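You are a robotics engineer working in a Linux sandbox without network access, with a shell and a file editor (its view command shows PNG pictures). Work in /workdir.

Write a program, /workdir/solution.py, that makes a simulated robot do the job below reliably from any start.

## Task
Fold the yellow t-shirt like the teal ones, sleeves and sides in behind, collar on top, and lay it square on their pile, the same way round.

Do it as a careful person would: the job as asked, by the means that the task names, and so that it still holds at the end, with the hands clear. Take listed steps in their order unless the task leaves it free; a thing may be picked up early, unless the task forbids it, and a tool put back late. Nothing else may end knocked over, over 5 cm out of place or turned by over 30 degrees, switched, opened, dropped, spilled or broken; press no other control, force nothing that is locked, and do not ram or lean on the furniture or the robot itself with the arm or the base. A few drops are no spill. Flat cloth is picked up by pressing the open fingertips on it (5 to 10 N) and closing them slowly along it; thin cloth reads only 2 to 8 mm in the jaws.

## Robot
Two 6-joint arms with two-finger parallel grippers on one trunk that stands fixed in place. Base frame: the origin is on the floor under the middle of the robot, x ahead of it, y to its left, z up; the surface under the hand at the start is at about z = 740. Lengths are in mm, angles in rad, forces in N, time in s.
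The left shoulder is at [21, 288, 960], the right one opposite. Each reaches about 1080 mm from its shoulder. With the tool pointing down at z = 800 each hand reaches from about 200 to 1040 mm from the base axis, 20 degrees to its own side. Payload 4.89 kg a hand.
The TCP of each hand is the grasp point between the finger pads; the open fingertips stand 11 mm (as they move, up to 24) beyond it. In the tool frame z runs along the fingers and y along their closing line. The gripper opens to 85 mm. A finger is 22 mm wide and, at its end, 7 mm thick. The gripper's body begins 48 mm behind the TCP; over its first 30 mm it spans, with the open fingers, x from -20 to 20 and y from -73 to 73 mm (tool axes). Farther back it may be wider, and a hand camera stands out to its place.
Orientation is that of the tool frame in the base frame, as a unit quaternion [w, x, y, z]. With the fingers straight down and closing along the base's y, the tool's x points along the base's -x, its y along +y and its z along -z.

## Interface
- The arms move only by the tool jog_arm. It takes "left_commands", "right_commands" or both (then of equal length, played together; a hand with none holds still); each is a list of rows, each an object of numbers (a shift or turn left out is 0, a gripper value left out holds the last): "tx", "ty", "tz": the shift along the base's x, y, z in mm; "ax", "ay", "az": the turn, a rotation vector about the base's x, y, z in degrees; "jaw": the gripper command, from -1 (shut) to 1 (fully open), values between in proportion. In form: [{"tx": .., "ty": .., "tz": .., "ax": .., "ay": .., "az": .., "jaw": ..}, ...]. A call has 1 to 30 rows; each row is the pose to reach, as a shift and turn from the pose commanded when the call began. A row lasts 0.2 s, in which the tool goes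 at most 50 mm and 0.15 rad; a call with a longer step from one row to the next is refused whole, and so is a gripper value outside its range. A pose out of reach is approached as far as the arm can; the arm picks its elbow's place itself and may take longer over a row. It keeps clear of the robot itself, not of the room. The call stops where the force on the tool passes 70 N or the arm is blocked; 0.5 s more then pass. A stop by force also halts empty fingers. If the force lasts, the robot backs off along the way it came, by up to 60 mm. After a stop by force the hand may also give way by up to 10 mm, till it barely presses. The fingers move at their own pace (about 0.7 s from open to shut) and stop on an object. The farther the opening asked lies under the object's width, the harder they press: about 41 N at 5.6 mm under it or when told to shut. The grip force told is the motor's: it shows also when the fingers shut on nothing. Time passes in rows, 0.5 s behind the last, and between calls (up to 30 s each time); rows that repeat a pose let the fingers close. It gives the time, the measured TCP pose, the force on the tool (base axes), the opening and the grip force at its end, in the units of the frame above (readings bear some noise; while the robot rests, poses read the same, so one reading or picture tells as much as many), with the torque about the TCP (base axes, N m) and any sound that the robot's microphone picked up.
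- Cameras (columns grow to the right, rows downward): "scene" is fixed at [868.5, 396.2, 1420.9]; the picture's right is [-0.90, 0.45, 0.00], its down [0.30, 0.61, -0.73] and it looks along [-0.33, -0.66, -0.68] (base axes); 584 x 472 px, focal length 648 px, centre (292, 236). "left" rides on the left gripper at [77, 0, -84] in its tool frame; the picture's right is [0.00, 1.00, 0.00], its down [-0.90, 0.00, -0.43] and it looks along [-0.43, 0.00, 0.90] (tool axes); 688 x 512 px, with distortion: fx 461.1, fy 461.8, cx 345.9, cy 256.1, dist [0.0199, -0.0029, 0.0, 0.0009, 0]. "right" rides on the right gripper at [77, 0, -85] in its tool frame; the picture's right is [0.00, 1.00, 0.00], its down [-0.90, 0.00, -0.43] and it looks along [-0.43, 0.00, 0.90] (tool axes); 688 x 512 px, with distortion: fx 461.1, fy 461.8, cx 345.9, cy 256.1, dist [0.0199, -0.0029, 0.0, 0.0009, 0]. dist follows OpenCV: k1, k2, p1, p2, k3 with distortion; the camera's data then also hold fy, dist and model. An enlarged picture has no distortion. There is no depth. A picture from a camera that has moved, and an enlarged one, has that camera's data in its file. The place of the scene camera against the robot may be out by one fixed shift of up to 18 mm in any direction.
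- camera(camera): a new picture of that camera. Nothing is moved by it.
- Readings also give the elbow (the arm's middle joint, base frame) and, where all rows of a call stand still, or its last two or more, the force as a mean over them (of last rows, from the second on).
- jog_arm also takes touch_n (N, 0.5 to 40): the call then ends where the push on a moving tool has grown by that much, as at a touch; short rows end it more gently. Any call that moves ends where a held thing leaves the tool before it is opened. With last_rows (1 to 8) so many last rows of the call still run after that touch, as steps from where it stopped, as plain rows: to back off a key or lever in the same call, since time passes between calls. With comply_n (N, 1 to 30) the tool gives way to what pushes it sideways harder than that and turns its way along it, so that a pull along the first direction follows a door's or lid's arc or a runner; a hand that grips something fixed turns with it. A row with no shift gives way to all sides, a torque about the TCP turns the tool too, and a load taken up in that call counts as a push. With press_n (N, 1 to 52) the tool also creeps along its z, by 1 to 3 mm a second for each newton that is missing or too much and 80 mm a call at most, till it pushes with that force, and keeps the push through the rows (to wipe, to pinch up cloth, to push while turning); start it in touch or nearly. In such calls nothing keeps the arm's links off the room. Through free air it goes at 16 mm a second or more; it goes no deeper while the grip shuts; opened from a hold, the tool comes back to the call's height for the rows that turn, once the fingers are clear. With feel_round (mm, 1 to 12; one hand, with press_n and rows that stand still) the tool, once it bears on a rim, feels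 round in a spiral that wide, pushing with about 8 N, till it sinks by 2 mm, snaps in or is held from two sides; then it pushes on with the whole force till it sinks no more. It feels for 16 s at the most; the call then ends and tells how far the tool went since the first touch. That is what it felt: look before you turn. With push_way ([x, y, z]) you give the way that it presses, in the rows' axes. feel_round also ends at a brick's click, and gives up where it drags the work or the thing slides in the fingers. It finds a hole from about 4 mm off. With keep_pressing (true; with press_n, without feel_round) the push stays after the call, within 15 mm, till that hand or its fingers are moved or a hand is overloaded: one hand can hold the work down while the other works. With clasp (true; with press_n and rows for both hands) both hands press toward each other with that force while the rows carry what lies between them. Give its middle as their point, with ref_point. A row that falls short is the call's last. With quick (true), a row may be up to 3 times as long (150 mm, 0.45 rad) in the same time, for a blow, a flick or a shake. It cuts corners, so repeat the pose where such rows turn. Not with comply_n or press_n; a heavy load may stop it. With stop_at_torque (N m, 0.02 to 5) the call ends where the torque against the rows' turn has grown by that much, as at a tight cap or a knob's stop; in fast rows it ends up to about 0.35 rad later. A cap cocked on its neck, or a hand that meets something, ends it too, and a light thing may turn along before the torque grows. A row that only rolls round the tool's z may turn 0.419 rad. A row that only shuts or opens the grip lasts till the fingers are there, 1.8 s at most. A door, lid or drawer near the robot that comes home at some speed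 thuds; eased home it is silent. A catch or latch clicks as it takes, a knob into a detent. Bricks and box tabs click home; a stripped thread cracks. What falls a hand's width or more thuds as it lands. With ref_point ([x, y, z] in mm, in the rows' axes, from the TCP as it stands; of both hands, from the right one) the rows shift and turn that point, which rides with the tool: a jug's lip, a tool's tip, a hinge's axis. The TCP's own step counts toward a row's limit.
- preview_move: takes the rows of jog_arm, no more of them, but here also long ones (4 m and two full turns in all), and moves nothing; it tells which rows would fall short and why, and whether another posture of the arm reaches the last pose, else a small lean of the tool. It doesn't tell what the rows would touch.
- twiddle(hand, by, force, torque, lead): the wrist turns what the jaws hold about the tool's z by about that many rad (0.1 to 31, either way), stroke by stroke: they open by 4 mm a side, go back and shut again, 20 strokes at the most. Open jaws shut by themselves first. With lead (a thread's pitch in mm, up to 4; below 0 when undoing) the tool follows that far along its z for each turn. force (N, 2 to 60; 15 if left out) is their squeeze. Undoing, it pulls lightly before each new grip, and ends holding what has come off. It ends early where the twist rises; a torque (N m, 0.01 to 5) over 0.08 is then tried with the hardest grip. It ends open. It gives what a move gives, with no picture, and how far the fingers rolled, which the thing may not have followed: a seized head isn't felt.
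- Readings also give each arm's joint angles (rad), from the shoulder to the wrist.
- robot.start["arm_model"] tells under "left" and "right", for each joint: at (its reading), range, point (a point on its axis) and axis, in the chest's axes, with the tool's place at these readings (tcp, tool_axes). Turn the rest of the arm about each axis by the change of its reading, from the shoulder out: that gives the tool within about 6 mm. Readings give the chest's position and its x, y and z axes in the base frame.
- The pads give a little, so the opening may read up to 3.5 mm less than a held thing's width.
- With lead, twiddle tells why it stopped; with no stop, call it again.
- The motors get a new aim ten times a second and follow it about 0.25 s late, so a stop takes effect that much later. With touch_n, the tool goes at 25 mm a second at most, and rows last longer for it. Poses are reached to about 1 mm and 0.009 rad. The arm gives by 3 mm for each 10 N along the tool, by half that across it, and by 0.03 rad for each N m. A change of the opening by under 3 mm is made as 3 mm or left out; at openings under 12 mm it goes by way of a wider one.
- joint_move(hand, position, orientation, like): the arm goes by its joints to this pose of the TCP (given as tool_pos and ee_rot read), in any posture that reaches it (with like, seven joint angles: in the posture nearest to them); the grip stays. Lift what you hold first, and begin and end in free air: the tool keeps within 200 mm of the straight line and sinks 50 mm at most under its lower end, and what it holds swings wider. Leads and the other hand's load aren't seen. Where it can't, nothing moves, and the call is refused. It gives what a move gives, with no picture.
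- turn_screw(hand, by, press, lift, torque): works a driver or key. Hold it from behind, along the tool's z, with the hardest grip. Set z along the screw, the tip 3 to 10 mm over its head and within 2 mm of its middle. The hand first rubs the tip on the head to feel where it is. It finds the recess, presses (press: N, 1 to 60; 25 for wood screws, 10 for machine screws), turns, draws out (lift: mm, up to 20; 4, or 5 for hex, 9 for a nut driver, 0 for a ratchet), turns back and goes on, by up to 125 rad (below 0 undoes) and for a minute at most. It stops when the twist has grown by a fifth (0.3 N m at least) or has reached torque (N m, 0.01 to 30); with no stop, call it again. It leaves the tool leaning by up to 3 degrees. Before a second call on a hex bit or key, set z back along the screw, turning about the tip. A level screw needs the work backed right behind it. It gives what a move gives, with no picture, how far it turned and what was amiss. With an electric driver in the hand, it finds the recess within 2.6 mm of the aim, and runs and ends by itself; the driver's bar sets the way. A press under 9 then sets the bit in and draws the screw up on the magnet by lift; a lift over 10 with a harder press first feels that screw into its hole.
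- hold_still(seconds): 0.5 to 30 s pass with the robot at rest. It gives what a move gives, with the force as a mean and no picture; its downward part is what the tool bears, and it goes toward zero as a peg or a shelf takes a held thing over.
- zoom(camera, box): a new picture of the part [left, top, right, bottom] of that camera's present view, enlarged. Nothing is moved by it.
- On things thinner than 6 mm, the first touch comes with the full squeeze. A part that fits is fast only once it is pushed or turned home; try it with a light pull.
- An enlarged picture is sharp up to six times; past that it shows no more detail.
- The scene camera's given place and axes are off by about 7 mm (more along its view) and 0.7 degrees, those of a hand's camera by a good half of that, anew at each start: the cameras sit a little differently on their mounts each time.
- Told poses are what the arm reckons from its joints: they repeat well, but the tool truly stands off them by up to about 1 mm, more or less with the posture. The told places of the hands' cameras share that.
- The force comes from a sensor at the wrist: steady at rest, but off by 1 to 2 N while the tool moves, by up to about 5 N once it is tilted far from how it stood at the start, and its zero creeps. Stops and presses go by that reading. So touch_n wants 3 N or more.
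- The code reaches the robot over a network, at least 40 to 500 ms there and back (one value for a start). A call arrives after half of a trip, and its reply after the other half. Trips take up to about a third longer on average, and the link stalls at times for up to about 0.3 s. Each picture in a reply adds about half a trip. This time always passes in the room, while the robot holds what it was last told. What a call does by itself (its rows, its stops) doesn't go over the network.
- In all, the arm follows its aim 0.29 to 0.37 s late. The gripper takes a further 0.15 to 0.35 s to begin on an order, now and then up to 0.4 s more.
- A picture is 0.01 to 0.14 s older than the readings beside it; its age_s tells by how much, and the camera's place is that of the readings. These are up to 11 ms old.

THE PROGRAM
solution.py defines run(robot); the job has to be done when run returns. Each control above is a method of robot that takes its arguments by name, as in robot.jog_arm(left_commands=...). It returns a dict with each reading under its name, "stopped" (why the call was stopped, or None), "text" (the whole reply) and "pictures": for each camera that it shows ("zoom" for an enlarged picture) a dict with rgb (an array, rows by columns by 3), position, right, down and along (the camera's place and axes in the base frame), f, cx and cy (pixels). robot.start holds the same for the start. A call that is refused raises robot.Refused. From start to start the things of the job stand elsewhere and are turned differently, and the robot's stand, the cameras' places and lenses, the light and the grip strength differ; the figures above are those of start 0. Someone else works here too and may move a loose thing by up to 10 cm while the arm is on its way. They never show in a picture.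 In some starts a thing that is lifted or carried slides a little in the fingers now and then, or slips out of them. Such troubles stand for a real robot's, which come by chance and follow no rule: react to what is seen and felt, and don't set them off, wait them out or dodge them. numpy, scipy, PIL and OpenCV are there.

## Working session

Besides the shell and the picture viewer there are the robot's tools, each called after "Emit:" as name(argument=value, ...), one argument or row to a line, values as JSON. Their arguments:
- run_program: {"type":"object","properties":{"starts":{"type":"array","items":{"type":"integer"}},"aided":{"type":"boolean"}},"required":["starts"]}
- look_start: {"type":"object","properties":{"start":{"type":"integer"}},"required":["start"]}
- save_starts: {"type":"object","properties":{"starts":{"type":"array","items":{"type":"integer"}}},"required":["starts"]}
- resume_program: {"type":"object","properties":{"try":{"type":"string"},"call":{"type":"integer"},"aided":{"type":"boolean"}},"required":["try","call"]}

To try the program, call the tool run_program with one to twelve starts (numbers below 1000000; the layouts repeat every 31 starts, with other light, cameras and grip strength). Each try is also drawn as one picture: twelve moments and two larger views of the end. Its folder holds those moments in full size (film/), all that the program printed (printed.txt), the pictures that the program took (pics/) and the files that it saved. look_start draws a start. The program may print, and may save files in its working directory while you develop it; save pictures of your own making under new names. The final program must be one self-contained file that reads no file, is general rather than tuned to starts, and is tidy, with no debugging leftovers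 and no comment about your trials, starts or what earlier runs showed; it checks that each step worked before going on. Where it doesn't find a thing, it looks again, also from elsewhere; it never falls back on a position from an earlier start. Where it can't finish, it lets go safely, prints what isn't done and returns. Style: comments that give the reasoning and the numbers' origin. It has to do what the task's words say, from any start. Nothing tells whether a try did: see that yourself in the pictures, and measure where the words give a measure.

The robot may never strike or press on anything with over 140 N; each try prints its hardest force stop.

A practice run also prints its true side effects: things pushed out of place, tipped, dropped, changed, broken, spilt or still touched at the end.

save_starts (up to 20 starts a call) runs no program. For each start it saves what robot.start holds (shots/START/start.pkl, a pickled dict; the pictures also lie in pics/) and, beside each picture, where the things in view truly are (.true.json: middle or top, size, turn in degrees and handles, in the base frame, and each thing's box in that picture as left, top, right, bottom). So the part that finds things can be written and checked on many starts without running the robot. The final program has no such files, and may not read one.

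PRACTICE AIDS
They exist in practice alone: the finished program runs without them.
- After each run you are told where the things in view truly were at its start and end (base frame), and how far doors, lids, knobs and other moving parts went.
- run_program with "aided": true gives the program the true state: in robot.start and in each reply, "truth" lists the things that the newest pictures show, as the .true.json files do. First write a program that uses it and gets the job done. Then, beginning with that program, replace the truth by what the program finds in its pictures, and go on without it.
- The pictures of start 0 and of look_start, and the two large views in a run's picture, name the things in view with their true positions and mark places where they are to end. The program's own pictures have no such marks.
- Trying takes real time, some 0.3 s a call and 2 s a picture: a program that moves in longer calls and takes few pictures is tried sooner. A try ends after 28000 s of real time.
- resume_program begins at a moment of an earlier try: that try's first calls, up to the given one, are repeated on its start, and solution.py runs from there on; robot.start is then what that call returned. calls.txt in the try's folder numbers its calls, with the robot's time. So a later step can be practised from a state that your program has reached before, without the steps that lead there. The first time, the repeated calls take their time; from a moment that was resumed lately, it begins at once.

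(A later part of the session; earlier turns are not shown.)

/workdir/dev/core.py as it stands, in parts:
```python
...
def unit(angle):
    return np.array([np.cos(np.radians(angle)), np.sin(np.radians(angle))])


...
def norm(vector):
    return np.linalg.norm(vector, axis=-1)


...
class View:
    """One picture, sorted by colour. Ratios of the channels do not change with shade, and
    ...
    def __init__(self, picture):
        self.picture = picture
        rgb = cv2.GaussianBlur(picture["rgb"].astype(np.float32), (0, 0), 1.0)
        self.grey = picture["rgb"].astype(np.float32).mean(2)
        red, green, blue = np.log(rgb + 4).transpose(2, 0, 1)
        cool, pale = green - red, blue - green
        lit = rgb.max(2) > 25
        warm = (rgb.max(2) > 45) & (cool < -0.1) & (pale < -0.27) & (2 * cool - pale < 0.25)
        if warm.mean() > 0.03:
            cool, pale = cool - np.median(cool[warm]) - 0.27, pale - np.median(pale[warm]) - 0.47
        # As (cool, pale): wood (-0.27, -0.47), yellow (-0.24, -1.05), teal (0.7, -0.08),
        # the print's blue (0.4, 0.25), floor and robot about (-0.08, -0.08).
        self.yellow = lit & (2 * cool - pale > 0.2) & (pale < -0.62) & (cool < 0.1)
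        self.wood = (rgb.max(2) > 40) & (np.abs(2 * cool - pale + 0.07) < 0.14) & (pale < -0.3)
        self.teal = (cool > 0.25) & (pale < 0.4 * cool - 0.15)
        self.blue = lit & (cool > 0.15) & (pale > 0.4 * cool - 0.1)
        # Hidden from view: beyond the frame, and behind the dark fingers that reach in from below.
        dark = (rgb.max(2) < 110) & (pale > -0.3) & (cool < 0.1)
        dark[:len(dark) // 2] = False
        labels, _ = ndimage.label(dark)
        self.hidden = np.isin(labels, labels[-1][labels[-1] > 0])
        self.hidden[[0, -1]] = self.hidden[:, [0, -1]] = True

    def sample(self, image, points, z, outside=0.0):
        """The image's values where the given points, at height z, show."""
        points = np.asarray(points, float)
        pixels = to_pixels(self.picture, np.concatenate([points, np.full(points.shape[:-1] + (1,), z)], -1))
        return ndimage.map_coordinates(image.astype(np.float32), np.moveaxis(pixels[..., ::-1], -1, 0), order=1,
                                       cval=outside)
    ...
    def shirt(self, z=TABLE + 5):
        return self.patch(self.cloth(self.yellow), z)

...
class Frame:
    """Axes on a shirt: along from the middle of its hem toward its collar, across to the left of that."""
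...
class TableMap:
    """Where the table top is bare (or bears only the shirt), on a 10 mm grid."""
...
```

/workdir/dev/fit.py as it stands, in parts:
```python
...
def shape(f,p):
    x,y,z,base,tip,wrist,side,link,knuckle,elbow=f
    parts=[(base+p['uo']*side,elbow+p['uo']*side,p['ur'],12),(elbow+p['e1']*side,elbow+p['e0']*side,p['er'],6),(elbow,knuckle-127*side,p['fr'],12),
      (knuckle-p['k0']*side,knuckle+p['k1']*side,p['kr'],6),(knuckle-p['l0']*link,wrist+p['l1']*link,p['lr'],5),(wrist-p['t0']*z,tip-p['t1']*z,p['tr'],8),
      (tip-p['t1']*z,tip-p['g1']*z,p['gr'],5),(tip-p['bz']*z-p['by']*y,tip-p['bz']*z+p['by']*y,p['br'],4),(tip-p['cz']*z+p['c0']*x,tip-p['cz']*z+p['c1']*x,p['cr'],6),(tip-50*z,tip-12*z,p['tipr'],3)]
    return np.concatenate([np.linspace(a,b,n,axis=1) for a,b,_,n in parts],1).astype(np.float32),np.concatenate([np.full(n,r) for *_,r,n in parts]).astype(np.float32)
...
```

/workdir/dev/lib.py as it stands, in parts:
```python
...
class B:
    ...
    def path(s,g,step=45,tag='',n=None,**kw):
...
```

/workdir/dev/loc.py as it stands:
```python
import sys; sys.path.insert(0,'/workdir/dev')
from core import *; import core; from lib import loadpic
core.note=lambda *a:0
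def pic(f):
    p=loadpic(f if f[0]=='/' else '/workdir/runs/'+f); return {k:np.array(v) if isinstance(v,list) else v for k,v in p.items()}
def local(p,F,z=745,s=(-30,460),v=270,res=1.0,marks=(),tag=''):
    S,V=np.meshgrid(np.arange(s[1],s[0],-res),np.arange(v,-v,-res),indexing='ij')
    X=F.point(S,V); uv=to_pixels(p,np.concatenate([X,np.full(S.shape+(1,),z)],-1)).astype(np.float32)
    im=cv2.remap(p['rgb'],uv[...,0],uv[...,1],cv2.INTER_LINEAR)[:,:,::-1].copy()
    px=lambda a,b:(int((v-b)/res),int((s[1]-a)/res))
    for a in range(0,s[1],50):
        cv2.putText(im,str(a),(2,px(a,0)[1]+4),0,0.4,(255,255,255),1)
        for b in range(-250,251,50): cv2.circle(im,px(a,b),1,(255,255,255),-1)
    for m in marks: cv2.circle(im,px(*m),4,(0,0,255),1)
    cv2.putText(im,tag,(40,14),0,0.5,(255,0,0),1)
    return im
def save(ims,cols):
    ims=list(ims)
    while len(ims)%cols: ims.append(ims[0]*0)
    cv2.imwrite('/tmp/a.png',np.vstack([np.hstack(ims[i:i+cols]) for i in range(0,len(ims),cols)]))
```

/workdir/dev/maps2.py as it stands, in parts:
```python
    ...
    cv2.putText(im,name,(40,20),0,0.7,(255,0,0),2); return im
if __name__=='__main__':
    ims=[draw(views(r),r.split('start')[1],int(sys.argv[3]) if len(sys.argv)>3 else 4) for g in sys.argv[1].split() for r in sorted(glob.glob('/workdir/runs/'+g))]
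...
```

Emit:
save_starts(
  starts=[1020,1021,1022,1023,1024,1025,1026,1027,1028,1029,1030,1031,1032,1033,1034,1035,1036,1037,1038,1039],
)

```text
shots/1020: start.pkl, pics/000_scene.true.json, pics/000_right.true.json, pics/000_left.true.json
shots/1021: start.pkl, pics/000_scene.true.json, pics/000_right.true.json, pics/000_left.true.json
shots/1022: start.pkl, pics/000_scene.true.json, pics/000_right.true.json, pics/000_left.true.json
shots/1023: start.pkl, pics/000_scene.true.json, pics/000_right.true.json, pics/000_left.true.json
shots/1024: start.pkl, pics/000_scene.true.json, pics/000_right.true.json, pics/000_left.true.json
shots/1025: start.pkl, pics/000_scene.true.json, pics/000_right.true.json, pics/000_left.true.json
shots/1026: start.pkl, pics/000_scene.true.json, pics/000_right.true.json, pics/000_left.true.json
shots/1027: start.pkl, pics/000_scene.true.json, pics/000_right.true.json, pics/000_left.true.json
shots/1028: start.pkl, pics/000_scene.true.json, pics/000_right.true.json, pics/000_left.true.json
shots/1029: start.pkl, pics/000_scene.true.json, pics/000_right.true.json, pics/000_left.true.json
shots/1030: start.pkl, pics/000_scene.true.json, pics/000_right.true.json, pics/000_left.true.json
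shots/1031: start.pkl, pics/000_scene.true.json, pics/000_right.true.json, pics/000_left.true.json
shots/1032: start.pkl, pics/000_scene.true.json, pics/000_right.true.json, pics/000_left.true.json
shots/1033: start.pkl, pics/000_scene.true.json, pics/000_right.true.json, pics/000_left.true.json
shots/1034: start.pkl, pics/000_scene.true.json, pics/000_right.true.json, pics/000_left.true.json
shots/1035: start.pkl, pics/000_scene.true.json, pics/000_right.true.json, pics/000_left.true.json
shots/1036: start.pkl, pics/000_scene.true.json, pics/000_right.true.json, pics/000_left.true.json
shots/1037: start.pkl, pics/000_scene.true.json, pics/000_right.true.json, pics/000_left.true.json
shots/1038: start.pkl, pics/000_scene.true.json, pics/000_right.true.json, pics/000_left.true.json
shots/1039: start.pkl, pics/000_scene.true.json, pics/000_right.true.json, pics/000_left.true.json
```

Emit:
save_starts(
  starts=[1040,1041,1042,1043,1044,1045,1046,1047,1048,1049,1050,1051,1052,1053,1054,1055,1056,1057,1058,1059],
)

```text
shots/1040: start.pkl, pics/000_scene.true.json, pics/000_right.true.json, pics/000_left.true.json
shots/1041: start.pkl, pics/000_scene.true.json, pics/000_right.true.json, pics/000_left.true.json
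shots/1042: start.pkl, pics/000_scene.true.json, pics/000_right.true.json, pics/000_left.true.json
shots/1043: start.pkl, pics/000_scene.true.json, pics/000_right.true.json, pics/000_left.true.json
shots/1044: start.pkl, pics/000_scene.true.json, pics/000_right.true.json, pics/000_left.true.json
shots/1045: start.pkl, pics/000_scene.true.json, pics/000_right.true.json, pics/000_left.true.json
shots/1046: start.pkl, pics/000_scene.true.json, pics/000_right.true.json, pics/000_left.true.json
shots/1047: start.pkl, pics/000_scene.true.json, pics/000_right.true.json, pics/000_left.true.json
shots/1048: start.pkl, pics/000_scene.true.json, pics/000_right.true.json, pics/000_left.true.json
shots/1049: start.pkl, pics/000_scene.true.json, pics/000_right.true.json, pics/000_left.true.json
shots/1050: start.pkl, pics/000_scene.true.json, pics/000_right.true.json, pics/000_left.true.json
shots/1051: start.pkl, pics/000_scene.true.json, pics/000_right.true.json, pics/000_left.true.json
shots/1052: start.pkl, pics/000_scene.true.json, pics/000_right.true.json, pics/000_left.true.json
shots/1053: start.pkl, pics/000_scene.true.json, pics/000_right.true.json, pics/000_left.true.json
shots/1054: start.pkl, pics/000_scene.true.json, pics/000_right.true.json, pics/000_left.true.json
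shots/1055: start.pkl, pics/000_scene.true.json, pics/000_right.true.json, pics/000_left.true.json
shots/1056: start.pkl, pics/000_scene.true.json, pics/000_right.true.json, pics/000_left.true.json
shots/1057: start.pkl, pics/000_scene.true.json, pics/000_right.true.json, pics/000_left.true.json
shots/1058: start.pkl, pics/000_scene.true.json, pics/000_right.true.json, pics/000_left.true.json
shots/1059: start.pkl, pics/000_scene.true.json, pics/000_right.true.json, pics/000_left.true.json
```

Emit:
save_starts(
  starts=[1060,1061,1062,1063,1064,1065,1066,1067,1068,1069,1070,1071,1072,1073,1074,1075,1076,1077,1078,1079],
)

```text
shots/1060: start.pkl, pics/000_scene.true.json, pics/000_right.true.json, pics/000_left.true.json
shots/1061: start.pkl, pics/000_scene.true.json, pics/000_right.true.json, pics/000_left.true.json
shots/1062: start.pkl, pics/000_scene.true.json, pics/000_right.true.json, pics/000_left.true.json
shots/1063: start.pkl, pics/000_scene.true.json, pics/000_right.true.json, pics/000_left.true.json
shots/1064: start.pkl, pics/000_scene.true.json, pics/000_right.true.json, pics/000_left.true.json
shots/1065: start.pkl, pics/000_scene.true.json, pics/000_right.true.json, pics/000_left.true.json
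shots/1066: start.pkl, pics/000_scene.true.json, pics/000_right.true.json, pics/000_left.true.json
shots/1067: start.pkl, pics/000_scene.true.json, pics/000_right.true.json, pics/000_left.true.json
shots/1068: start.pkl, pics/000_scene.true.json, pics/000_right.true.json, pics/000_left.true.json
shots/1069: start.pkl, pics/000_scene.true.json, pics/000_right.true.json, pics/000_left.true.json
shots/1070: start.pkl, pics/000_scene.true.json, pics/000_right.true.json, pics/000_left.true.json
shots/1071: start.pkl, pics/000_scene.true.json, pics/000_right.true.json, pics/000_left.true.json
shots/1072: start.pkl, pics/000_scene.true.json, pics/000_right.true.json, pics/000_left.true.json
shots/1073: start.pkl, pics/000_scene.true.json, pics/000_right.true.json, pics/000_left.true.json
shots/1074: start.pkl, pics/000_scene.true.json, pics/000_right.true.json, pics/000_left.true.json
shots/1075: start.pkl, pics/000_scene.true.json, pics/000_right.true.json, pics/000_left.true.json
shots/1076: start.pkl, pics/000_scene.true.json, pics/000_right.true.json, pics/000_left.true.json
shots/1077: start.pkl, pics/000_scene.true.json, pics/000_right.true.json, pics/000_left.true.json
shots/1078: start.pkl, pics/000_scene.true.json, pics/000_right.true.json, pics/000_left.true.json
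shots/1079: start.pkl, pics/000_scene.true.json, pics/000_right.true.json, pics/000_left.true.json
```

Emit:
save_starts(
  starts=[1080,1081,1082,1083,1084,1085,1086,1087,1088,1089,1090,1091,1092,1093,1094,1095,1096,1097,1098,1099],
)

```text
shots/1080: start.pkl, pics/000_scene.true.json, pics/000_right.true.json, pics/000_left.true.json
shots/1081: start.pkl, pics/000_scene.true.json, pics/000_right.true.json, pics/000_left.true.json
shots/1082: start.pkl, pics/000_scene.true.json, pics/000_right.true.json, pics/000_left.true.json
shots/1083: start.pkl, pics/000_scene.true.json, pics/000_right.true.json, pics/000_left.true.json
shots/1084: start.pkl, pics/000_scene.true.json, pics/000_right.true.json, pics/000_left.true.json
shots/1085: start.pkl, pics/000_scene.true.json, pics/000_right.true.json, pics/000_left.true.json
shots/1086: start.pkl, pics/000_scene.true.json, pics/000_right.true.json, pics/000_left.true.json
shots/1087: start.pkl, pics/000_scene.true.json, pics/000_right.true.json, pics/000_left.true.json
shots/1088: start.pkl, pics/000_scene.true.json, pics/000_right.true.json, pics/000_left.true.json
shots/1089: start.pkl, pics/000_scene.true.json, pics/000_right.true.json, pics/000_left.true.json
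shots/1090: start.pkl, pics/000_scene.true.json, pics/000_right.true.json, pics/000_left.true.json
shots/1091: start.pkl, pics/000_scene.true.json, pics/000_right.true.json, pics/000_left.true.json
shots/1092: start.pkl, pics/000_scene.true.json, pics/000_right.true.json, pics/000_left.true.json
shots/1093: start.pkl, pics/000_scene.true.json, pics/000_right.true.json, pics/000_left.true.json
shots/1094: start.pkl, pics/000_scene.true.json, pics/000_right.true.json, pics/000_left.true.json
shots/1095: start.pkl, pics/000_scene.true.json, pics/000_right.true.json, pics/000_left.true.json
shots/1096: start.pkl, pics/000_scene.true.json, pics/000_right.true.json, pics/000_left.true.json
shots/1097: start.pkl, pics/000_scene.true.json, pics/000_right.true.json, pics/000_left.true.json
shots/1098: start.pkl, pics/000_scene.true.json, pics/000_right.true.json, pics/000_left.true.json
shots/1099: start.pkl, pics/000_scene.true.json, pics/000_right.true.json, pics/000_left.true.json
```

```bash
cd /workdir; cat > dev/cast3.py <<'E'
import sys,glob,os,pickle; sys.path.insert(0,'/workdir/dev')
from maps2 import *
np.set_printoptions(suppress=True,linewidth=200)
def stats(f):
    rgb=cv2.GaussianBlur(cv2.imread(f)[...,::-1].astype(np.float32),(0,0),1.0); R,G,B=np.log(rgb+4).transpose(2,0,1); c,p=G-R,B-G
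    h,xe,ye=np.histogram2d(c.ravel(),p.ravel(),bins=[np.arange(-.6,.15,.01),np.arange(-.72,-.2,.01)])
    h=ndimage.gaussian_filter(h,2.5); i,j=np.unravel_index(h.argmax(),h.shape)
    m=(abs(c-xe[i])<.08)&(abs(p-ye[j])<.1)
    fin=np.zeros(c.shape,bool); fin[470:,:60]=fin[470:,-60:]=1; fin&=rgb.max(2)<90
    return np.median(c[m]),np.median(p[m]),m.mean(),np.median(rgb[...,1][m]),np.median(c[fin]),np.median(p[fin]),np.median(rgb[...,1][fin])
A=[]; seen=set()
for f in glob.glob('/workdir/shots/*/pics/000_*t.png')+glob.glob('/workdir/runs/*/pics/000_*t.png'):
    n=int(re.search(r'(\d+)/pics',f)[1]) if (re:=__import__('re')) else 0; k=int('right' in f)
    if (n,k) in seen: continue
    seen.add((n,k)); A.append([n,k,*stats(f)])
A=np.array(A); A=A[A[:,4]>.1]; print(len(A)); print(np.nanpercentile(A[:,2:],[0,1,5,25,50,75,95,99,100],axis=0).round(2))
for c in (2,3,5): print(A[np.argsort(A[:,c])][np.r_[0:4,-6:0]].round(2))
E
python dev/cast3.py 2>/dev/null
```

```text
404
[[ -0.38  -0.54   0.34  70.49  -0.25  -0.21  11.9 ]
 [ -0.33  -0.52   0.39  92.59  -0.17  -0.19  20.08]
 [ -0.31  -0.5    0.43 102.64  -0.14  -0.16  24.04]
 [ -0.28  -0.47   0.52 113.99  -0.11  -0.12  29.06]
 [ -0.26  -0.44   0.65 123.75  -0.08  -0.09  32.07]
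 [ -0.24  -0.42   0.8  135.67  -0.05  -0.06  35.86]
 [ -0.2   -0.38   0.85 157.58  -0.    -0.02  41.54]
 [ -0.17  -0.36   0.87 172.04   0.03   0.01  48.34]
 [ -0.03  -0.33   0.88 246.88   0.13   0.03  66.75]]
[[1017.      1.     -0.38   -0.49    0.82  117.29   -0.25   -0.19   31.87]
 [1069.      1.     -0.38   -0.52    0.84  109.64   -0.23   -0.17   26.76]
 [ 358.      1.     -0.37   -0.54    0.82  155.07   -0.22   -0.21   39.36]
 [1042.      0.     -0.33   -0.51    0.38  124.55   -0.15   -0.13   36.26]
 [ 381.      0.     -0.17   -0.38    0.49  136.78    0.06    0.02   38.15]
 [1050.      0.     -0.17   -0.43    0.51  128.7     0.01   -0.07   36.32]
 [1088.      0.     -0.17   -0.38    0.49  121.41    0.03    0.     29.55]
 [1052.      1.     -0.12   -0.33    0.68  148.05    0.03   -0.01   37.62]
 [ 430.      1.     -0.07   -0.34    0.77  124.08    0.13    0.01   32.25]
 [1095.      1.     -0.03   -0.44    0.55  246.88   -0.08   -0.11   66.75]]
[[ 372.      0.     -0.27   -0.54    0.58  133.72   -0.1    -0.21   28.87]
 [1027.      1.     -0.3    -0.54    0.83   81.74   -0.12   -0.18   16.79]
 [ 358.      1.     -0.37   -0.54    0.82  155.07   -0.22   -0.21   39.36]
 [1069.      1.     -0.38   -0.52    0.84  109.64   -0.23   -0.17   26.76]
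 [1078.      0.     -0.2    -0.36    0.45  122.41    0.     -0.     37.37]
 [ 375.      1.     -0.2    -0.36    0.84  136.28   -0.04   -0.03   32.59]
 [   7.      0.     -0.3    -0.36    0.48  102.1    -0.12    0.01   26.64]
 [1008.      0.     -0.22   -0.36    0.61  117.31   -0.01    0.03   29.57]
 [ 430.      1.     -0.07   -0.34    0.77  124.08    0.13    0.01   32.25]
 [1052.      1.     -0.12   -0.33    0.68  148.05    0.03   -0.01   37.62]]
[[  26.      1.     -0.25   -0.47    0.67   70.49   -0.07   -0.09   11.9 ]
 [1027.      1.     -0.3    -0.54    0.83   81.74   -0.12   -0.18   16.79]
 [ 418.      1.     -0.26   -0.48    0.82   84.17   -0.07   -0.11   18.58]
 [1046.      0.     -0.26   -0.46    0.57   91.81   -0.06   -0.1    28.53]
 [ 412.      1.     -0.27   -0.44    0.84  171.72   -0.12   -0.11   38.96]
 [ 360.      1.     -0.23   -0.47    0.83  172.05   -0.05   -0.1    41.89]
 [ 319.      0.     -0.21   -0.4     0.46  172.06   -0.01   -0.02   44.94]
 [ 323.      1.     -0.24   -0.42    0.8   182.02   -0.1    -0.12   50.52]
 [  31.      1.     -0.22   -0.45    0.82  182.68   -0.04   -0.08   45.05]
 [1095.      1.     -0.03   -0.44    0.55  246.88   -0.08   -0.11   66.75]]
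```

```bash
cd /workdir; python - <<'E'
import cv2,numpy as np,glob
ims=[]
for n,h in [(1095,'right'),(1095,'left'),(1095,'scene'),(1052,'right'),(1017,'right'),(26,'right'),(1027,'right'),(323,'right'),(1069,'right')]:
    f=(glob.glob(f'shots/{n}/pics/000_{h}.png')+glob.glob(f'runs/*start{n}/pics/000_{h}.png'))[0]
    im=cv2.resize(cv2.imread(f),(400,298)); cv2.putText(im,f'{n} {h}',(5,20),0,0.7,(255,0,0),2); ims.append(im)
cv2.imwrite('/tmp/a.png',np.vstack([np.hstack(ims[i:i+3]) for i in (0,3,6)]))
E
```

```text
(no output)
```

View /tmp/a.png

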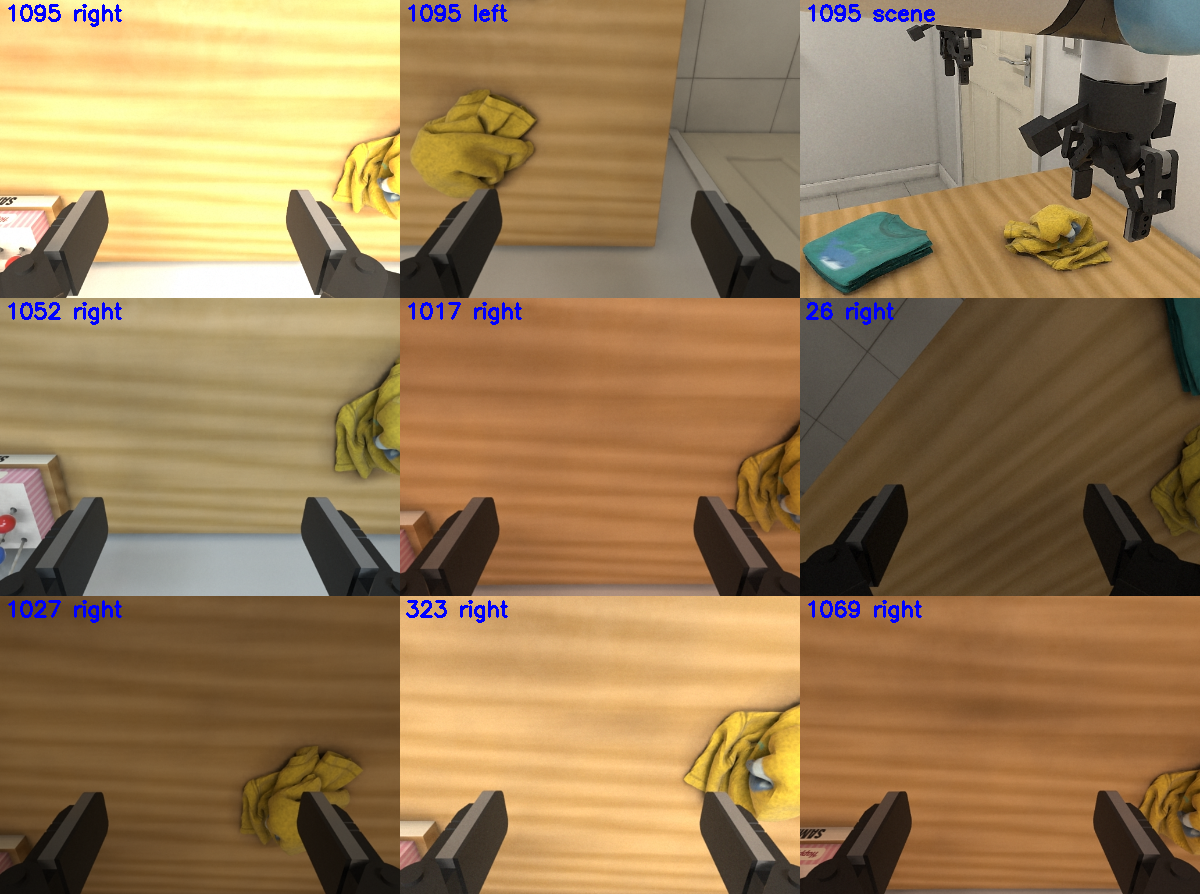

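```bash
cd /workdir; cat dev/st2.py dev/seq2.py | head -70; python dev/st2.py 030 "[403,431,412,409]"
```

```text
import sys,glob,re,os; sys.path.insert(0,'/workdir/dev')
from loc import *; from data import PILE
# st2.py PREFIX starts [res]: flat shirt, the folds and the result, in the shirt's frame (last folding of the run)
res=float(sys.argv[3]) if len(sys.argv)>3 else 1.9
rows=[]
for n in eval(sys.argv[2]):
    r=sorted(glob.glob(f'/workdir/runs/{sys.argv[1]}*_start{n}'))[-1]; log=open(r+'/log.txt').read()
    m=re.findall(r'^frame \[ *([-\d.]+) +([-\d.]+) *\] ([-\d.]+)',log,re.M)
    if not m: continue
    F=Frame([float(m[-1][0]),float(m[-1][1])],float(m[-1][2])); x,y,a=PILE[n%31]; c=np.array([x,y])
    seq=[]
    for f in sorted(glob.glob(r+'/pics/*t.png'))[10:]:
        p=pic(f)
        if p['position'][2]<1100: continue
        sh=View(p).shirt()
        if not sh or not (sh.whole or sh.area>110000): continue
        on=norm(sh.centre-c)<110
        if seq and seq[-1][0]==on and abs(seq[-1][1]-sh.area)<3000: seq.pop()
        seq.append((on,sh.area,p,os.path.basename(f)[:3]))
    ims=[local(p,Frame(c-215*unit(a+90),a+90) if on else F,z=792 if on else 745,s=(-45,455),v=260 if k==0 else 200 if k==1 else 130,res=res,tag=f'{n} {t}') for k,(on,_,p,t) in enumerate(seq[-5:])]
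    rows.append(np.hstack(ims))
w=max(r.shape[1] for r in rows); save([np.pad(r,((0,0),(0,w-r.shape[1]),(0,0))) for r in rows],2)
import sys,glob,cv2,re,numpy as np,os; sys.path.insert(0,'/workdir/dev')
from loc import *
# seq2.py PREFIX starts width cols: the pictures that OPEN and SPREAD were chosen from, with the grips
w=int(sys.argv[3]); cols=int(sys.argv[4]); ims=[]
for n in eval(sys.argv[2]):
    r=sorted(glob.glob(f'/workdir/runs/{sys.argv[1]}*_start{n}'))[-1]; row=[]
    Q=[(f,pic(f)) for f in sorted(glob.glob(r+'/pics/*t.png'))[10:]]; Q=[(f,p,View(p).shirt()) for f,p in Q]; Q=[q for q in Q if q[2]]
    L=open(r+'/log.txt').read().split('\n'); first=True
    for i,l in enumerate(L):
        if l.startswith('shirt'): c=np.array(re.findall(r'-?\d+',l)[:3],float)
        if l.startswith(('OPEN','SPREAD')):
            f,p,sh=min(Q,key=lambda q:abs(q[2].area-c[2])+100*norm(q[2].centre-c[:2]))
            if int(os.path.basename(f)[:3])<int((sys.argv+[50])[5]): continue
            X,Y=np.meshgrid(c[0]-np.linspace(-290,290,w),c[1]-np.linspace(-290,290,w),indexing='ij')
            uv=to_pixels(p,np.stack([X,Y,0*X+745],-1)).astype(np.float32)
            im=cv2.remap(cv2.GaussianBlur(p['rgb'],(0,0),0.7),uv[...,0],uv[...,1],cv2.INTER_LINEAR)[:,:,::-1].copy()
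            pl=[m for m in L[i:i+3] if m.startswith('plan')]
            if pl:
                for h,v in eval(pl[0][pl[0].index('{'):]).items(): cv2.circle(im,(int((c[1]-v[0][1]+290)*w/580),int((c[0]-v[0][0]+290)*w/580)),4,(0,0,255),2)
            cv2.putText(im,f'{n} {os.path.basename(f)[:3]} {l[0]}',(3,14),0,0.45,(255,0,0),1); row.append(im)
    ims+=row+[row[0]*0]*(-len(row)%cols) if row else []
save(ims,cols)
```

View /tmp/a.png

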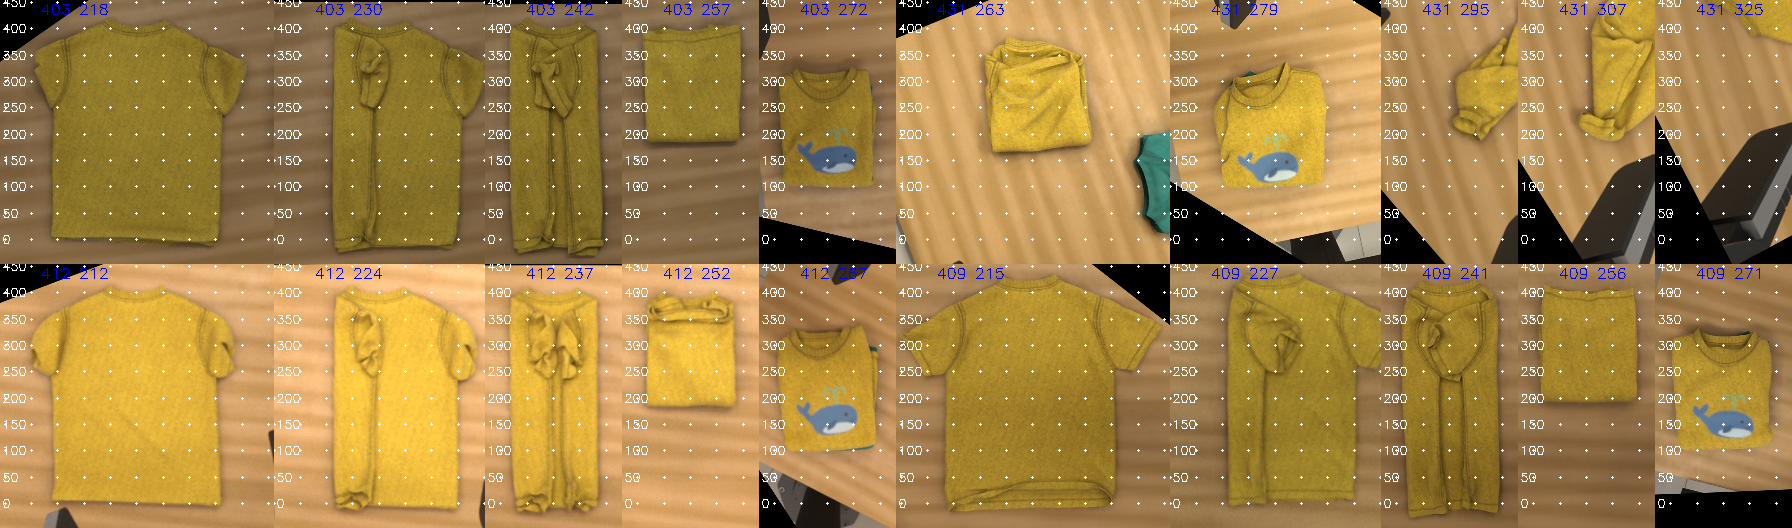

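```bash
cd /workdir; cat > dev/st3.py <<'E'
import sys,glob,re,os; sys.path.insert(0,'/workdir/dev')
from loc import *; from data import PILE
# st3.py PREFIX "[(start,k)]" [res]: the k-th folding of a run
res=float(sys.argv[3]) if len(sys.argv)>3 else 1.6
rows=[]
for n,k in eval(sys.argv[2]):
    r=sorted(glob.glob(f'/workdir/runs/{sys.argv[1]}*_start{n}'))[-1]; L=open(r+'/log.txt').read().split('\n')
    Q=[(f,pic(f)) for f in sorted(glob.glob(r+'/pics/*t.png'))[10:]]
    Q=[(f,p,View(p).shirt(),View(p).shirt(794)) for f,p in Q]; Q=[q for q in Q if q[2]]
    i0=[i for i,l in enumerate(L) if l.startswith('frame')][k]; m=re.findall(r'-?[\d.]+',L[i0]); F=Frame([float(m[0]),float(m[1])],float(m[2]))
    x,y,a=PILE[n%31]; c0=np.array([x,y]); ims=[]
    for i,l in enumerate(L):
        if l.startswith('shirt'): c=np.array(re.findall(r'-?\d+',l)[:3],float)
        if i>i0 and l.startswith(('FOLD','RESULT')):
            on=l[0]=='R'; f,p,*_=min(Q,key=lambda q:abs(q[2+on].area-c[2])+100*norm(q[2+on].centre-c[:2])); j=len(ims)
            ims.append(local(p,Frame(c0-215*unit(a+90),a+90) if on else F,z=792 if on else 745,s=(-45,455),v=260 if j==0 else 240 if j==1 else 130,res=res,tag=f'{n} {os.path.basename(f)[:3]}'))
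            if on: break
        if i>i0 and l.startswith(('OPEN','SPREAD')): break
    rows.append(np.hstack(ims))
w=max(r.shape[1] for r in rows); save([np.pad(r,((0,0),(0,w-r.shape[1]),(0,0))) for r in rows],1)
E
python dev/st3.py 030 "[(403,0),(431,1),(415,1)]" 1.3
```

```text
(no output)
```

View /tmp/a.png

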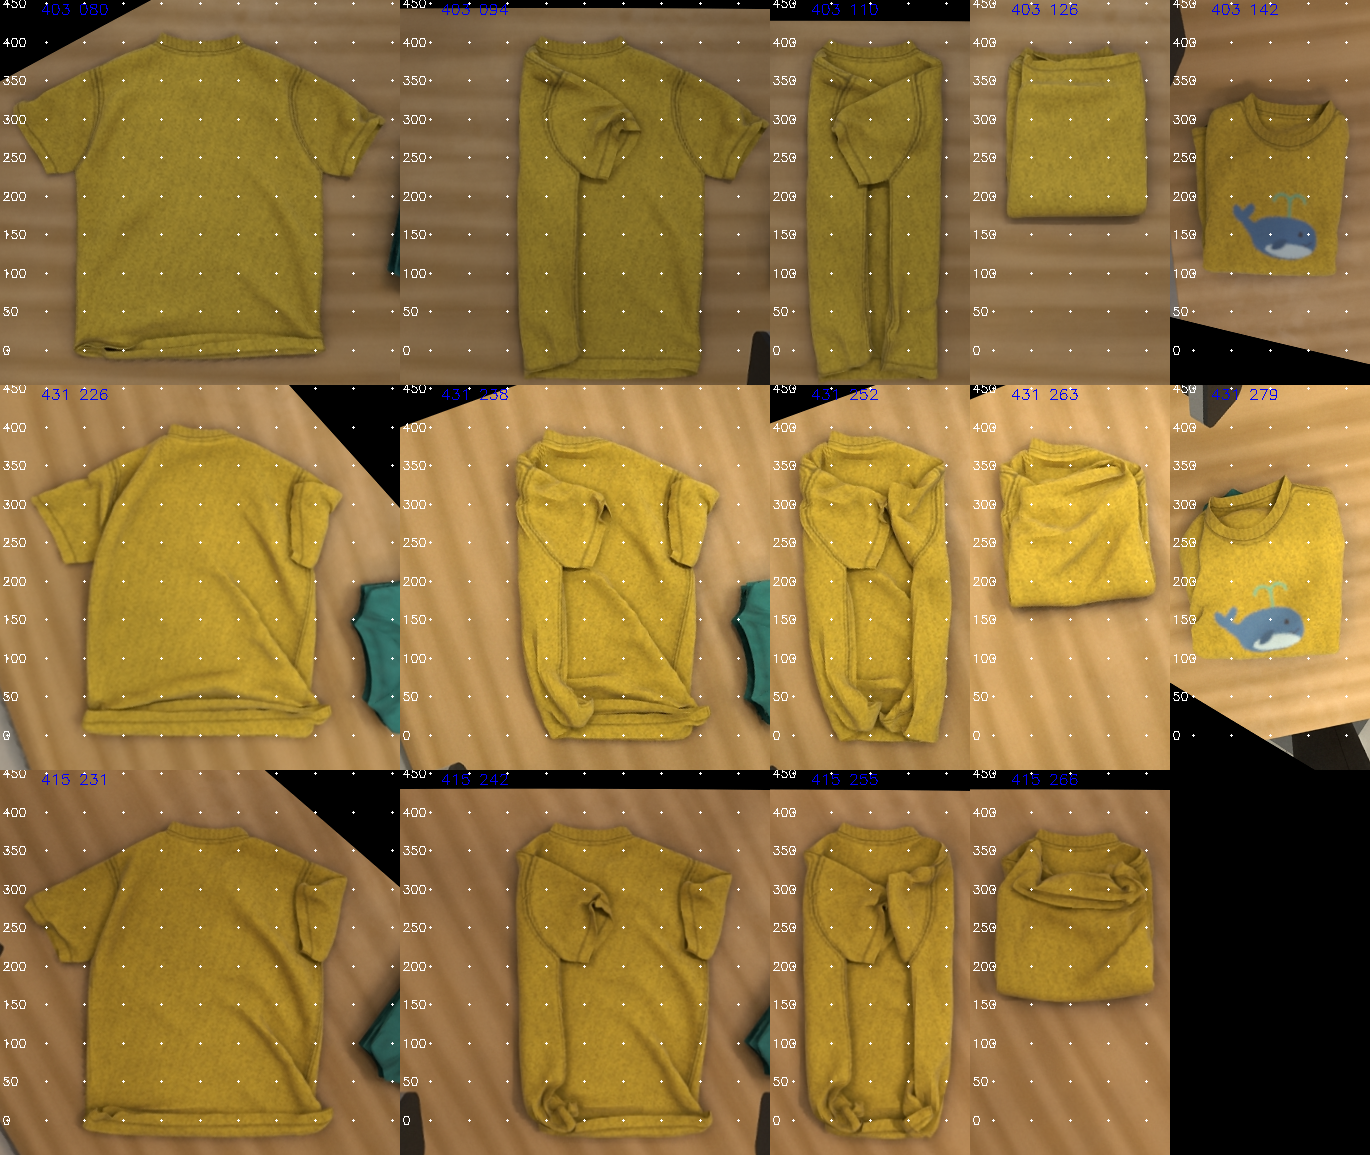

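```bash
cd /workdir; cp -r src src_old030; cp dev/core.py dev/core_old.py; cat dev/sub.py dev/build.sh dev/mk.sh dev/final.sh; cat > /tmp/ed.py <<'E'
import sys; sys.path.insert(0,'/workdir/dev')
from sub import sub
s=open('/workdir/src/c_vision.py').read()
a=s.index('        rgb = cv2.GaussianBlur(picture["rgb"]'); b=s.index('        dark[:len(dark) // 2] = False')
s=s[:a]+'''        rgb = cv2.GaussianBlur(picture["rgb"].astype(np.float32), (0, 0), 1.0)
        self.grey = picture["rgb"].astype(np.float32).mean(2)
        red, green, blue = np.log(rgb + 4).transpose(2, 0, 1)
        cool, pale = green - red, blue - green
        # As (cool, pale): wood (-0.27, -0.47), yellow (-0.24, -1.05), teal (0.7, -0.08),
        # the print's blue (0.4, 0.25), floor and robot about (-0.09, -0.11).
        # The open fingers in the lower corners give the cast roughly, and the wood then gives it closely.
        fingers = np.s_[-40:, np.r_[:60, -60:0]]
        cool, pale = cool - np.median(cool[fingers]) - 0.09, pale - np.median(pale[fingers]) - 0.11
        # Where a camera is overexposed, red is cut off first and the warm colours lose their warmth.
        glaring = rgb[..., 0] > 250
        warm = (np.abs(cool + 0.27) < 0.15) & (np.abs(pale + 0.47) < 0.2) & ~glaring
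        if warm.mean() > 0.05:
            cool, pale = cool - np.median(cool[warm]) - 0.27, pale - np.median(pale[warm]) - 0.47
        cool[glaring] = np.minimum(cool[glaring], -0.27)
        # Brightness is counted in that of the wood's green, about 125.
        bright = rgb.max(2) / np.median(rgb[..., 1][pale < -0.25])
        self.glare = glaring[pale < -0.25].mean()
        self.yellow = (bright > 0.2) & (2 * cool - pale > 0.2) & (pale < -0.62) & (cool < 0.1)
        self.wood = (bright > 0.32) & (np.abs(2 * cool - pale + 0.07) < 0.14) & (pale < -0.3)
        self.wood |= glaring & (pale < -0.15) & ~self.yellow
        self.teal = (cool > 0.25) & (pale < 0.4 * cool - 0.15)
        self.blue = (bright > 0.2) & (cool > 0.15) & (pale > 0.4 * cool - 0.1)
        # Hidden from view: beyond the frame, and behind the dark fingers that reach in from below.
        dark = (bright < 0.88) & (pale > -0.3) & (cool < 0.1)
'''+s[b:]
open('/workdir/src/c_vision.py','w').write(s)
E
python /tmp/ed.py; sh dev/build.sh; cat > dev/cmp.py <<'E'
import sys,glob,os; sys.path.insert(0,'/workdir/dev')
from maps2 import *; import core_old as O
def paint(v):
    m=np.zeros_like(v.picture['rgb']); m[v.hidden]=(90,90,90); m[v.wood]=(60,90,140); m[v.yellow]=(0,230,230); m[v.teal]=(130,130,0); m[v.blue]=(255,0,0); return m
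if __name__=='__main__':
  ims=[]
  for n,h in eval(sys.argv[1]):
    f=(glob.glob(f'/workdir/shots/{n}/pics/000_{h}.png')+glob.glob(f'/workdir/runs/*start{n}/pics/000_{h}.png'))[0]; p=pic(f)
    im=np.hstack([cv2.resize(x,(258,192)) for x in (p['rgb'][...,::-1],paint(O.View(p)),paint(View(p)))]); cv2.putText(im,f'{n} {View(p).glare:.2f}',(5,20),0,0.6,(255,0,0),2); ims.append(im)
  save(ims,2)
E
python dev/cmp.py "[(1095,'right'),(1095,'left'),(430,'right'),(1052,'right'),(1017,'right'),(26,'right'),(1027,'right'),(323,'right'),(1069,'right'),(31,'right'),(26,'left'),(319,'left')]"
```

```text
def sub(p,pairs):
    s=open('/workdir/src/'+p).read()
    for a,b in pairs:
        assert s.count(a)==1,(p,a,s.count(a))
        s=s.replace(a,b)
    open('/workdir/src/'+p,'w').write(s)
cd /workdir; cat src/[a-z]_*.py > dev/core.py
# mk.sh 'VARIANTS dict' : dev solution with parameters per start (int key) or per run prefix (str key)
cd /workdir; sh dev/build.sh; cp dev/core.py solution.py
cat >> solution.py <<X


real_run = run
def run(robot):
    import os, re, traceback
    prefix, n = re.search(r'(\d+)_start(\d+)', os.getcwd()).groups()
    V = $1
    P.update(V.get('all', {})); P.update(V.get(int(n), {})); P.update(V.get(prefix, {}))
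    note(P)
    try:
        real_run(robot)
    except Exception:
        note(traceback.format_exc().replace('\n', ' | '))
X
# the tidy file: the sources without the development lines
cd /workdir; cat src/[a-z]_*.py | grep -v '# DEV$' | python -c "
import sys,re
s=sys.stdin.read(); s=re.sub(r'\n{4,}','\n\n\n',s); s=re.sub(r'\n+(# -{20,})',r'\n\n\n\1',s); open('solution.py','w').write(s.rstrip()+'\n')"
grep -n 'P\.\(get\|pop\)\|note(\|DEV' solution.py; python -c "import solution"; wc -l solution.py
```

View /tmp/a.png

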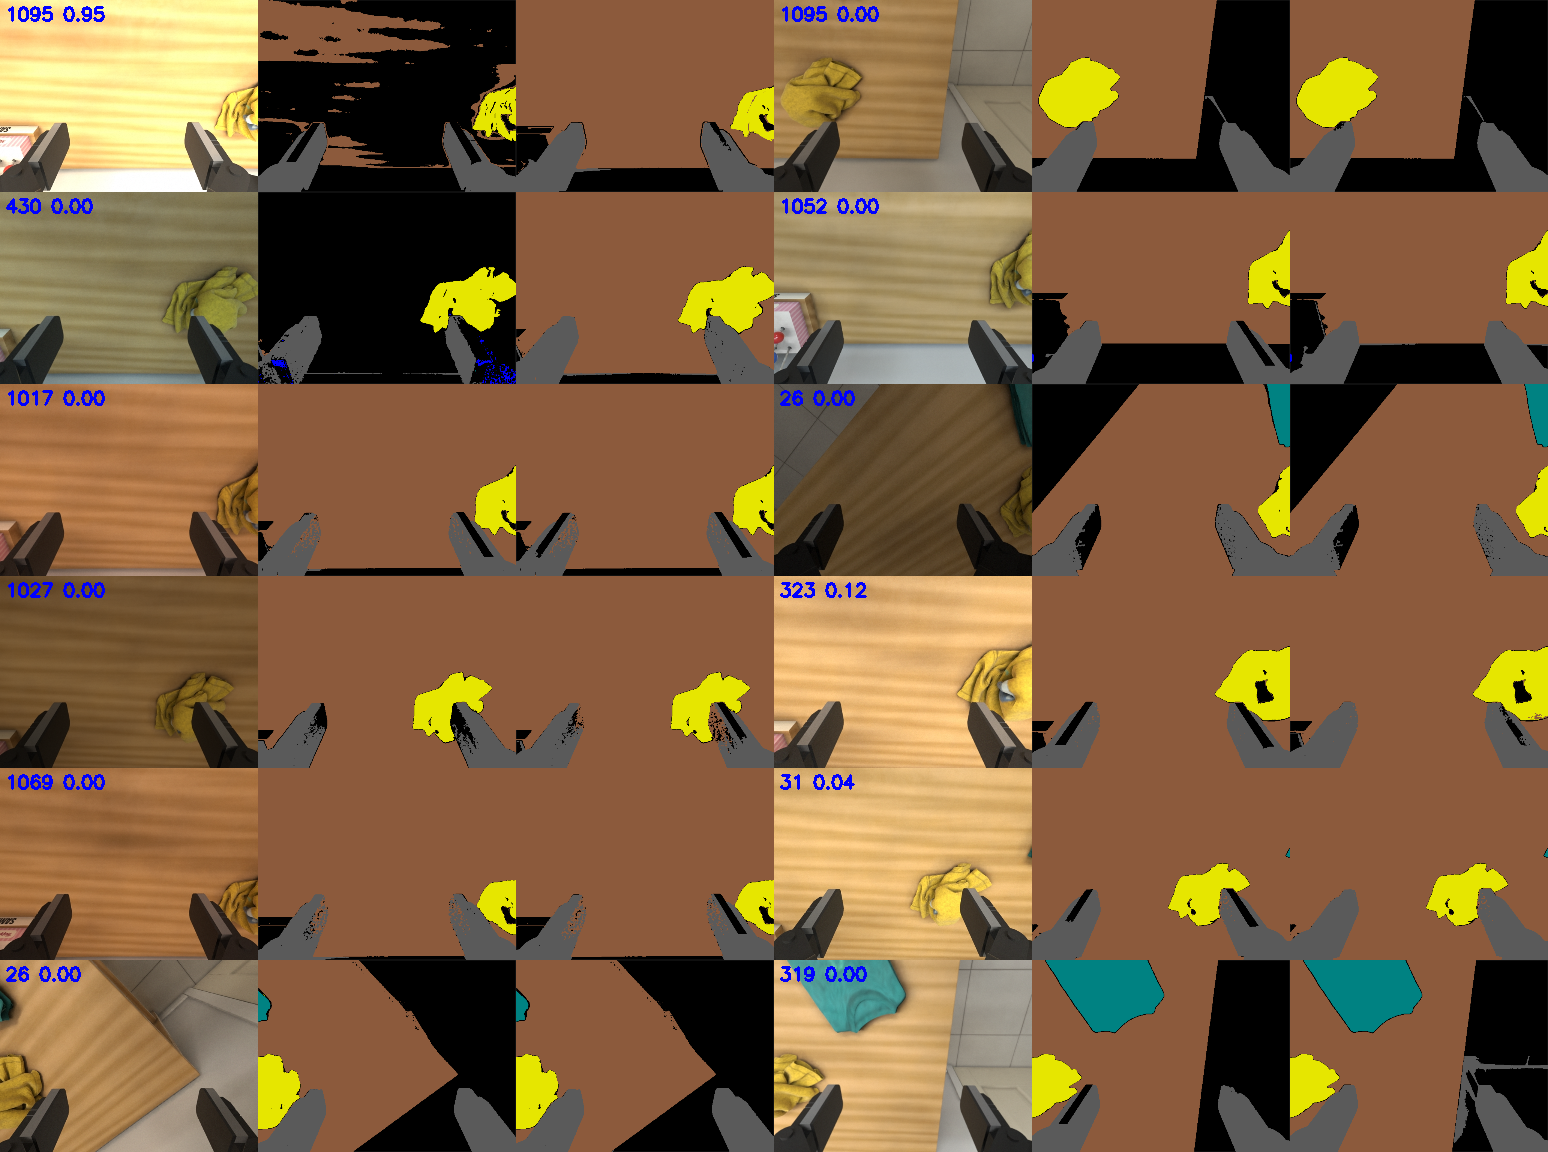

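```bash
cd /workdir; cat > dev/cmp2.py <<'E'
import sys,glob,os; sys.path.insert(0,'/workdir/dev')
from maps2 import *; import core_old as O
from multiprocessing import Pool
def one(r):
    out=[]; fs=[f for f in sorted(glob.glob(r+'/pics/*t.png')) if not os.path.basename(f).startswith('000')]
    A=[];B=[]
    for f in fs[:24]:
        p=pic(f); a,b=O.View(p),View(p); A.append(a); B.append(b)
        for k in ('shirt','pile'):
            x,y=getattr(a,k)(),getattr(b,k)()
            if (x is None)!=(y is None): out.append((f[14:],k,'none',x and round(x.area),y and round(y.area)))
            elif x and (x.whole!=y.whole or x.whole and (abs(x.area/y.area-1)>.012 or norm(x.centre-y.centre)>1.2)): out.append((f[14:],k,x.whole,y.whole,round(x.area),round(y.area),norm(x.centre-y.centre).round(1)))
    ta,tb=O.TableMap(A[:8]),TableMap(B[:8]); out.append((r[14:],'map',int((ta.free&~tb.free).sum()),int((tb.free&~ta.free).sum()),max(v.glare for v in B).round(2)))
    return out
if __name__=='__main__':
    for out in Pool(2).map(one,sorted(glob.glob('/workdir/runs/030*')+glob.glob('/workdir/runs/029*')+glob.glob('/workdir/runs/028*'))):
        for o in out: print(*o)
E
time python dev/cmp2.py
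```

```text
028_start372 map 3 33 0.0
028_start373 map 15 6 0.0
028_start375 map 0 0 0.0
028_start377 map 11 38 0.01
028_start378 map 0 7 0.0
028_start380/pics/003_left.png pile False True 35976 35969 0.0
028_start380 map 1 32 0.0
028_start381 map 4 17 0.0
028_start382 map 25 0 0.0
028_start384 map 110 10 0.01
028_start386 map 0 7 0.0
028_start387/pics/017_left.png pile none 35547 None
028_start387 map 1749 0 0.0
028_start395 map 9 3 0.0
029_start374 map 48 0 0.0
029_start388 map 0 1 0.0
029_start390 map 0 7 0.0
029_start392 map 0 0 0.0
029_start393 map 0 57 0.0
029_start394 map 16 1 0.03
029_start397 map 0 30 0.0
029_start398 map 0 10 0.0
029_start399 map 76 0 0.08
029_start400 map 49 5 0.0
029_start401 map 0 0 0.0
029_start402 map 144 0 0.02
030_start403 map 21 58 0.0
030_start405 map 25 0 0.0
030_start408 map 25 8 0.0
030_start409 map 0 0 0.0
030_start412 map 18 2 0.43
030_start415 map 6 5 0.0
030_start418 map 89 34 0.01
030_start423 map 0 9 0.0
030_start427 map 0 0 0.0
030_start429 map 1 3 0.0
030_start430/pics/034_right.png shirt True True 28463 29042 0.2
030_start430/pics/038_right.png shirt True True 28475 29014 0.3
030_start430/pics/042_right.png shirt True True 28446 29095 0.3
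030_start430 map 0 6301 0.0
030_start431 map 102 70 0.0
real	0m57.005s
user	1m38.972s
sys	0m3.474s
```

```bash
cd /workdir; python - <<'E'
import sys; sys.path.insert(0,'/workdir/dev')
from cmp import *
ims=[]
for f in ['028_start387/pics/017_left.png','028_start387/pics/003_left.png']:
    p=pic('/workdir/runs/'+f); ims.append(np.hstack([cv2.resize(x,(516,384)) for x in (p['rgb'][...,::-1],paint(O.View(p)),paint(View(p)))]))
save(ims,1)
E
```

```text
(no output)
```

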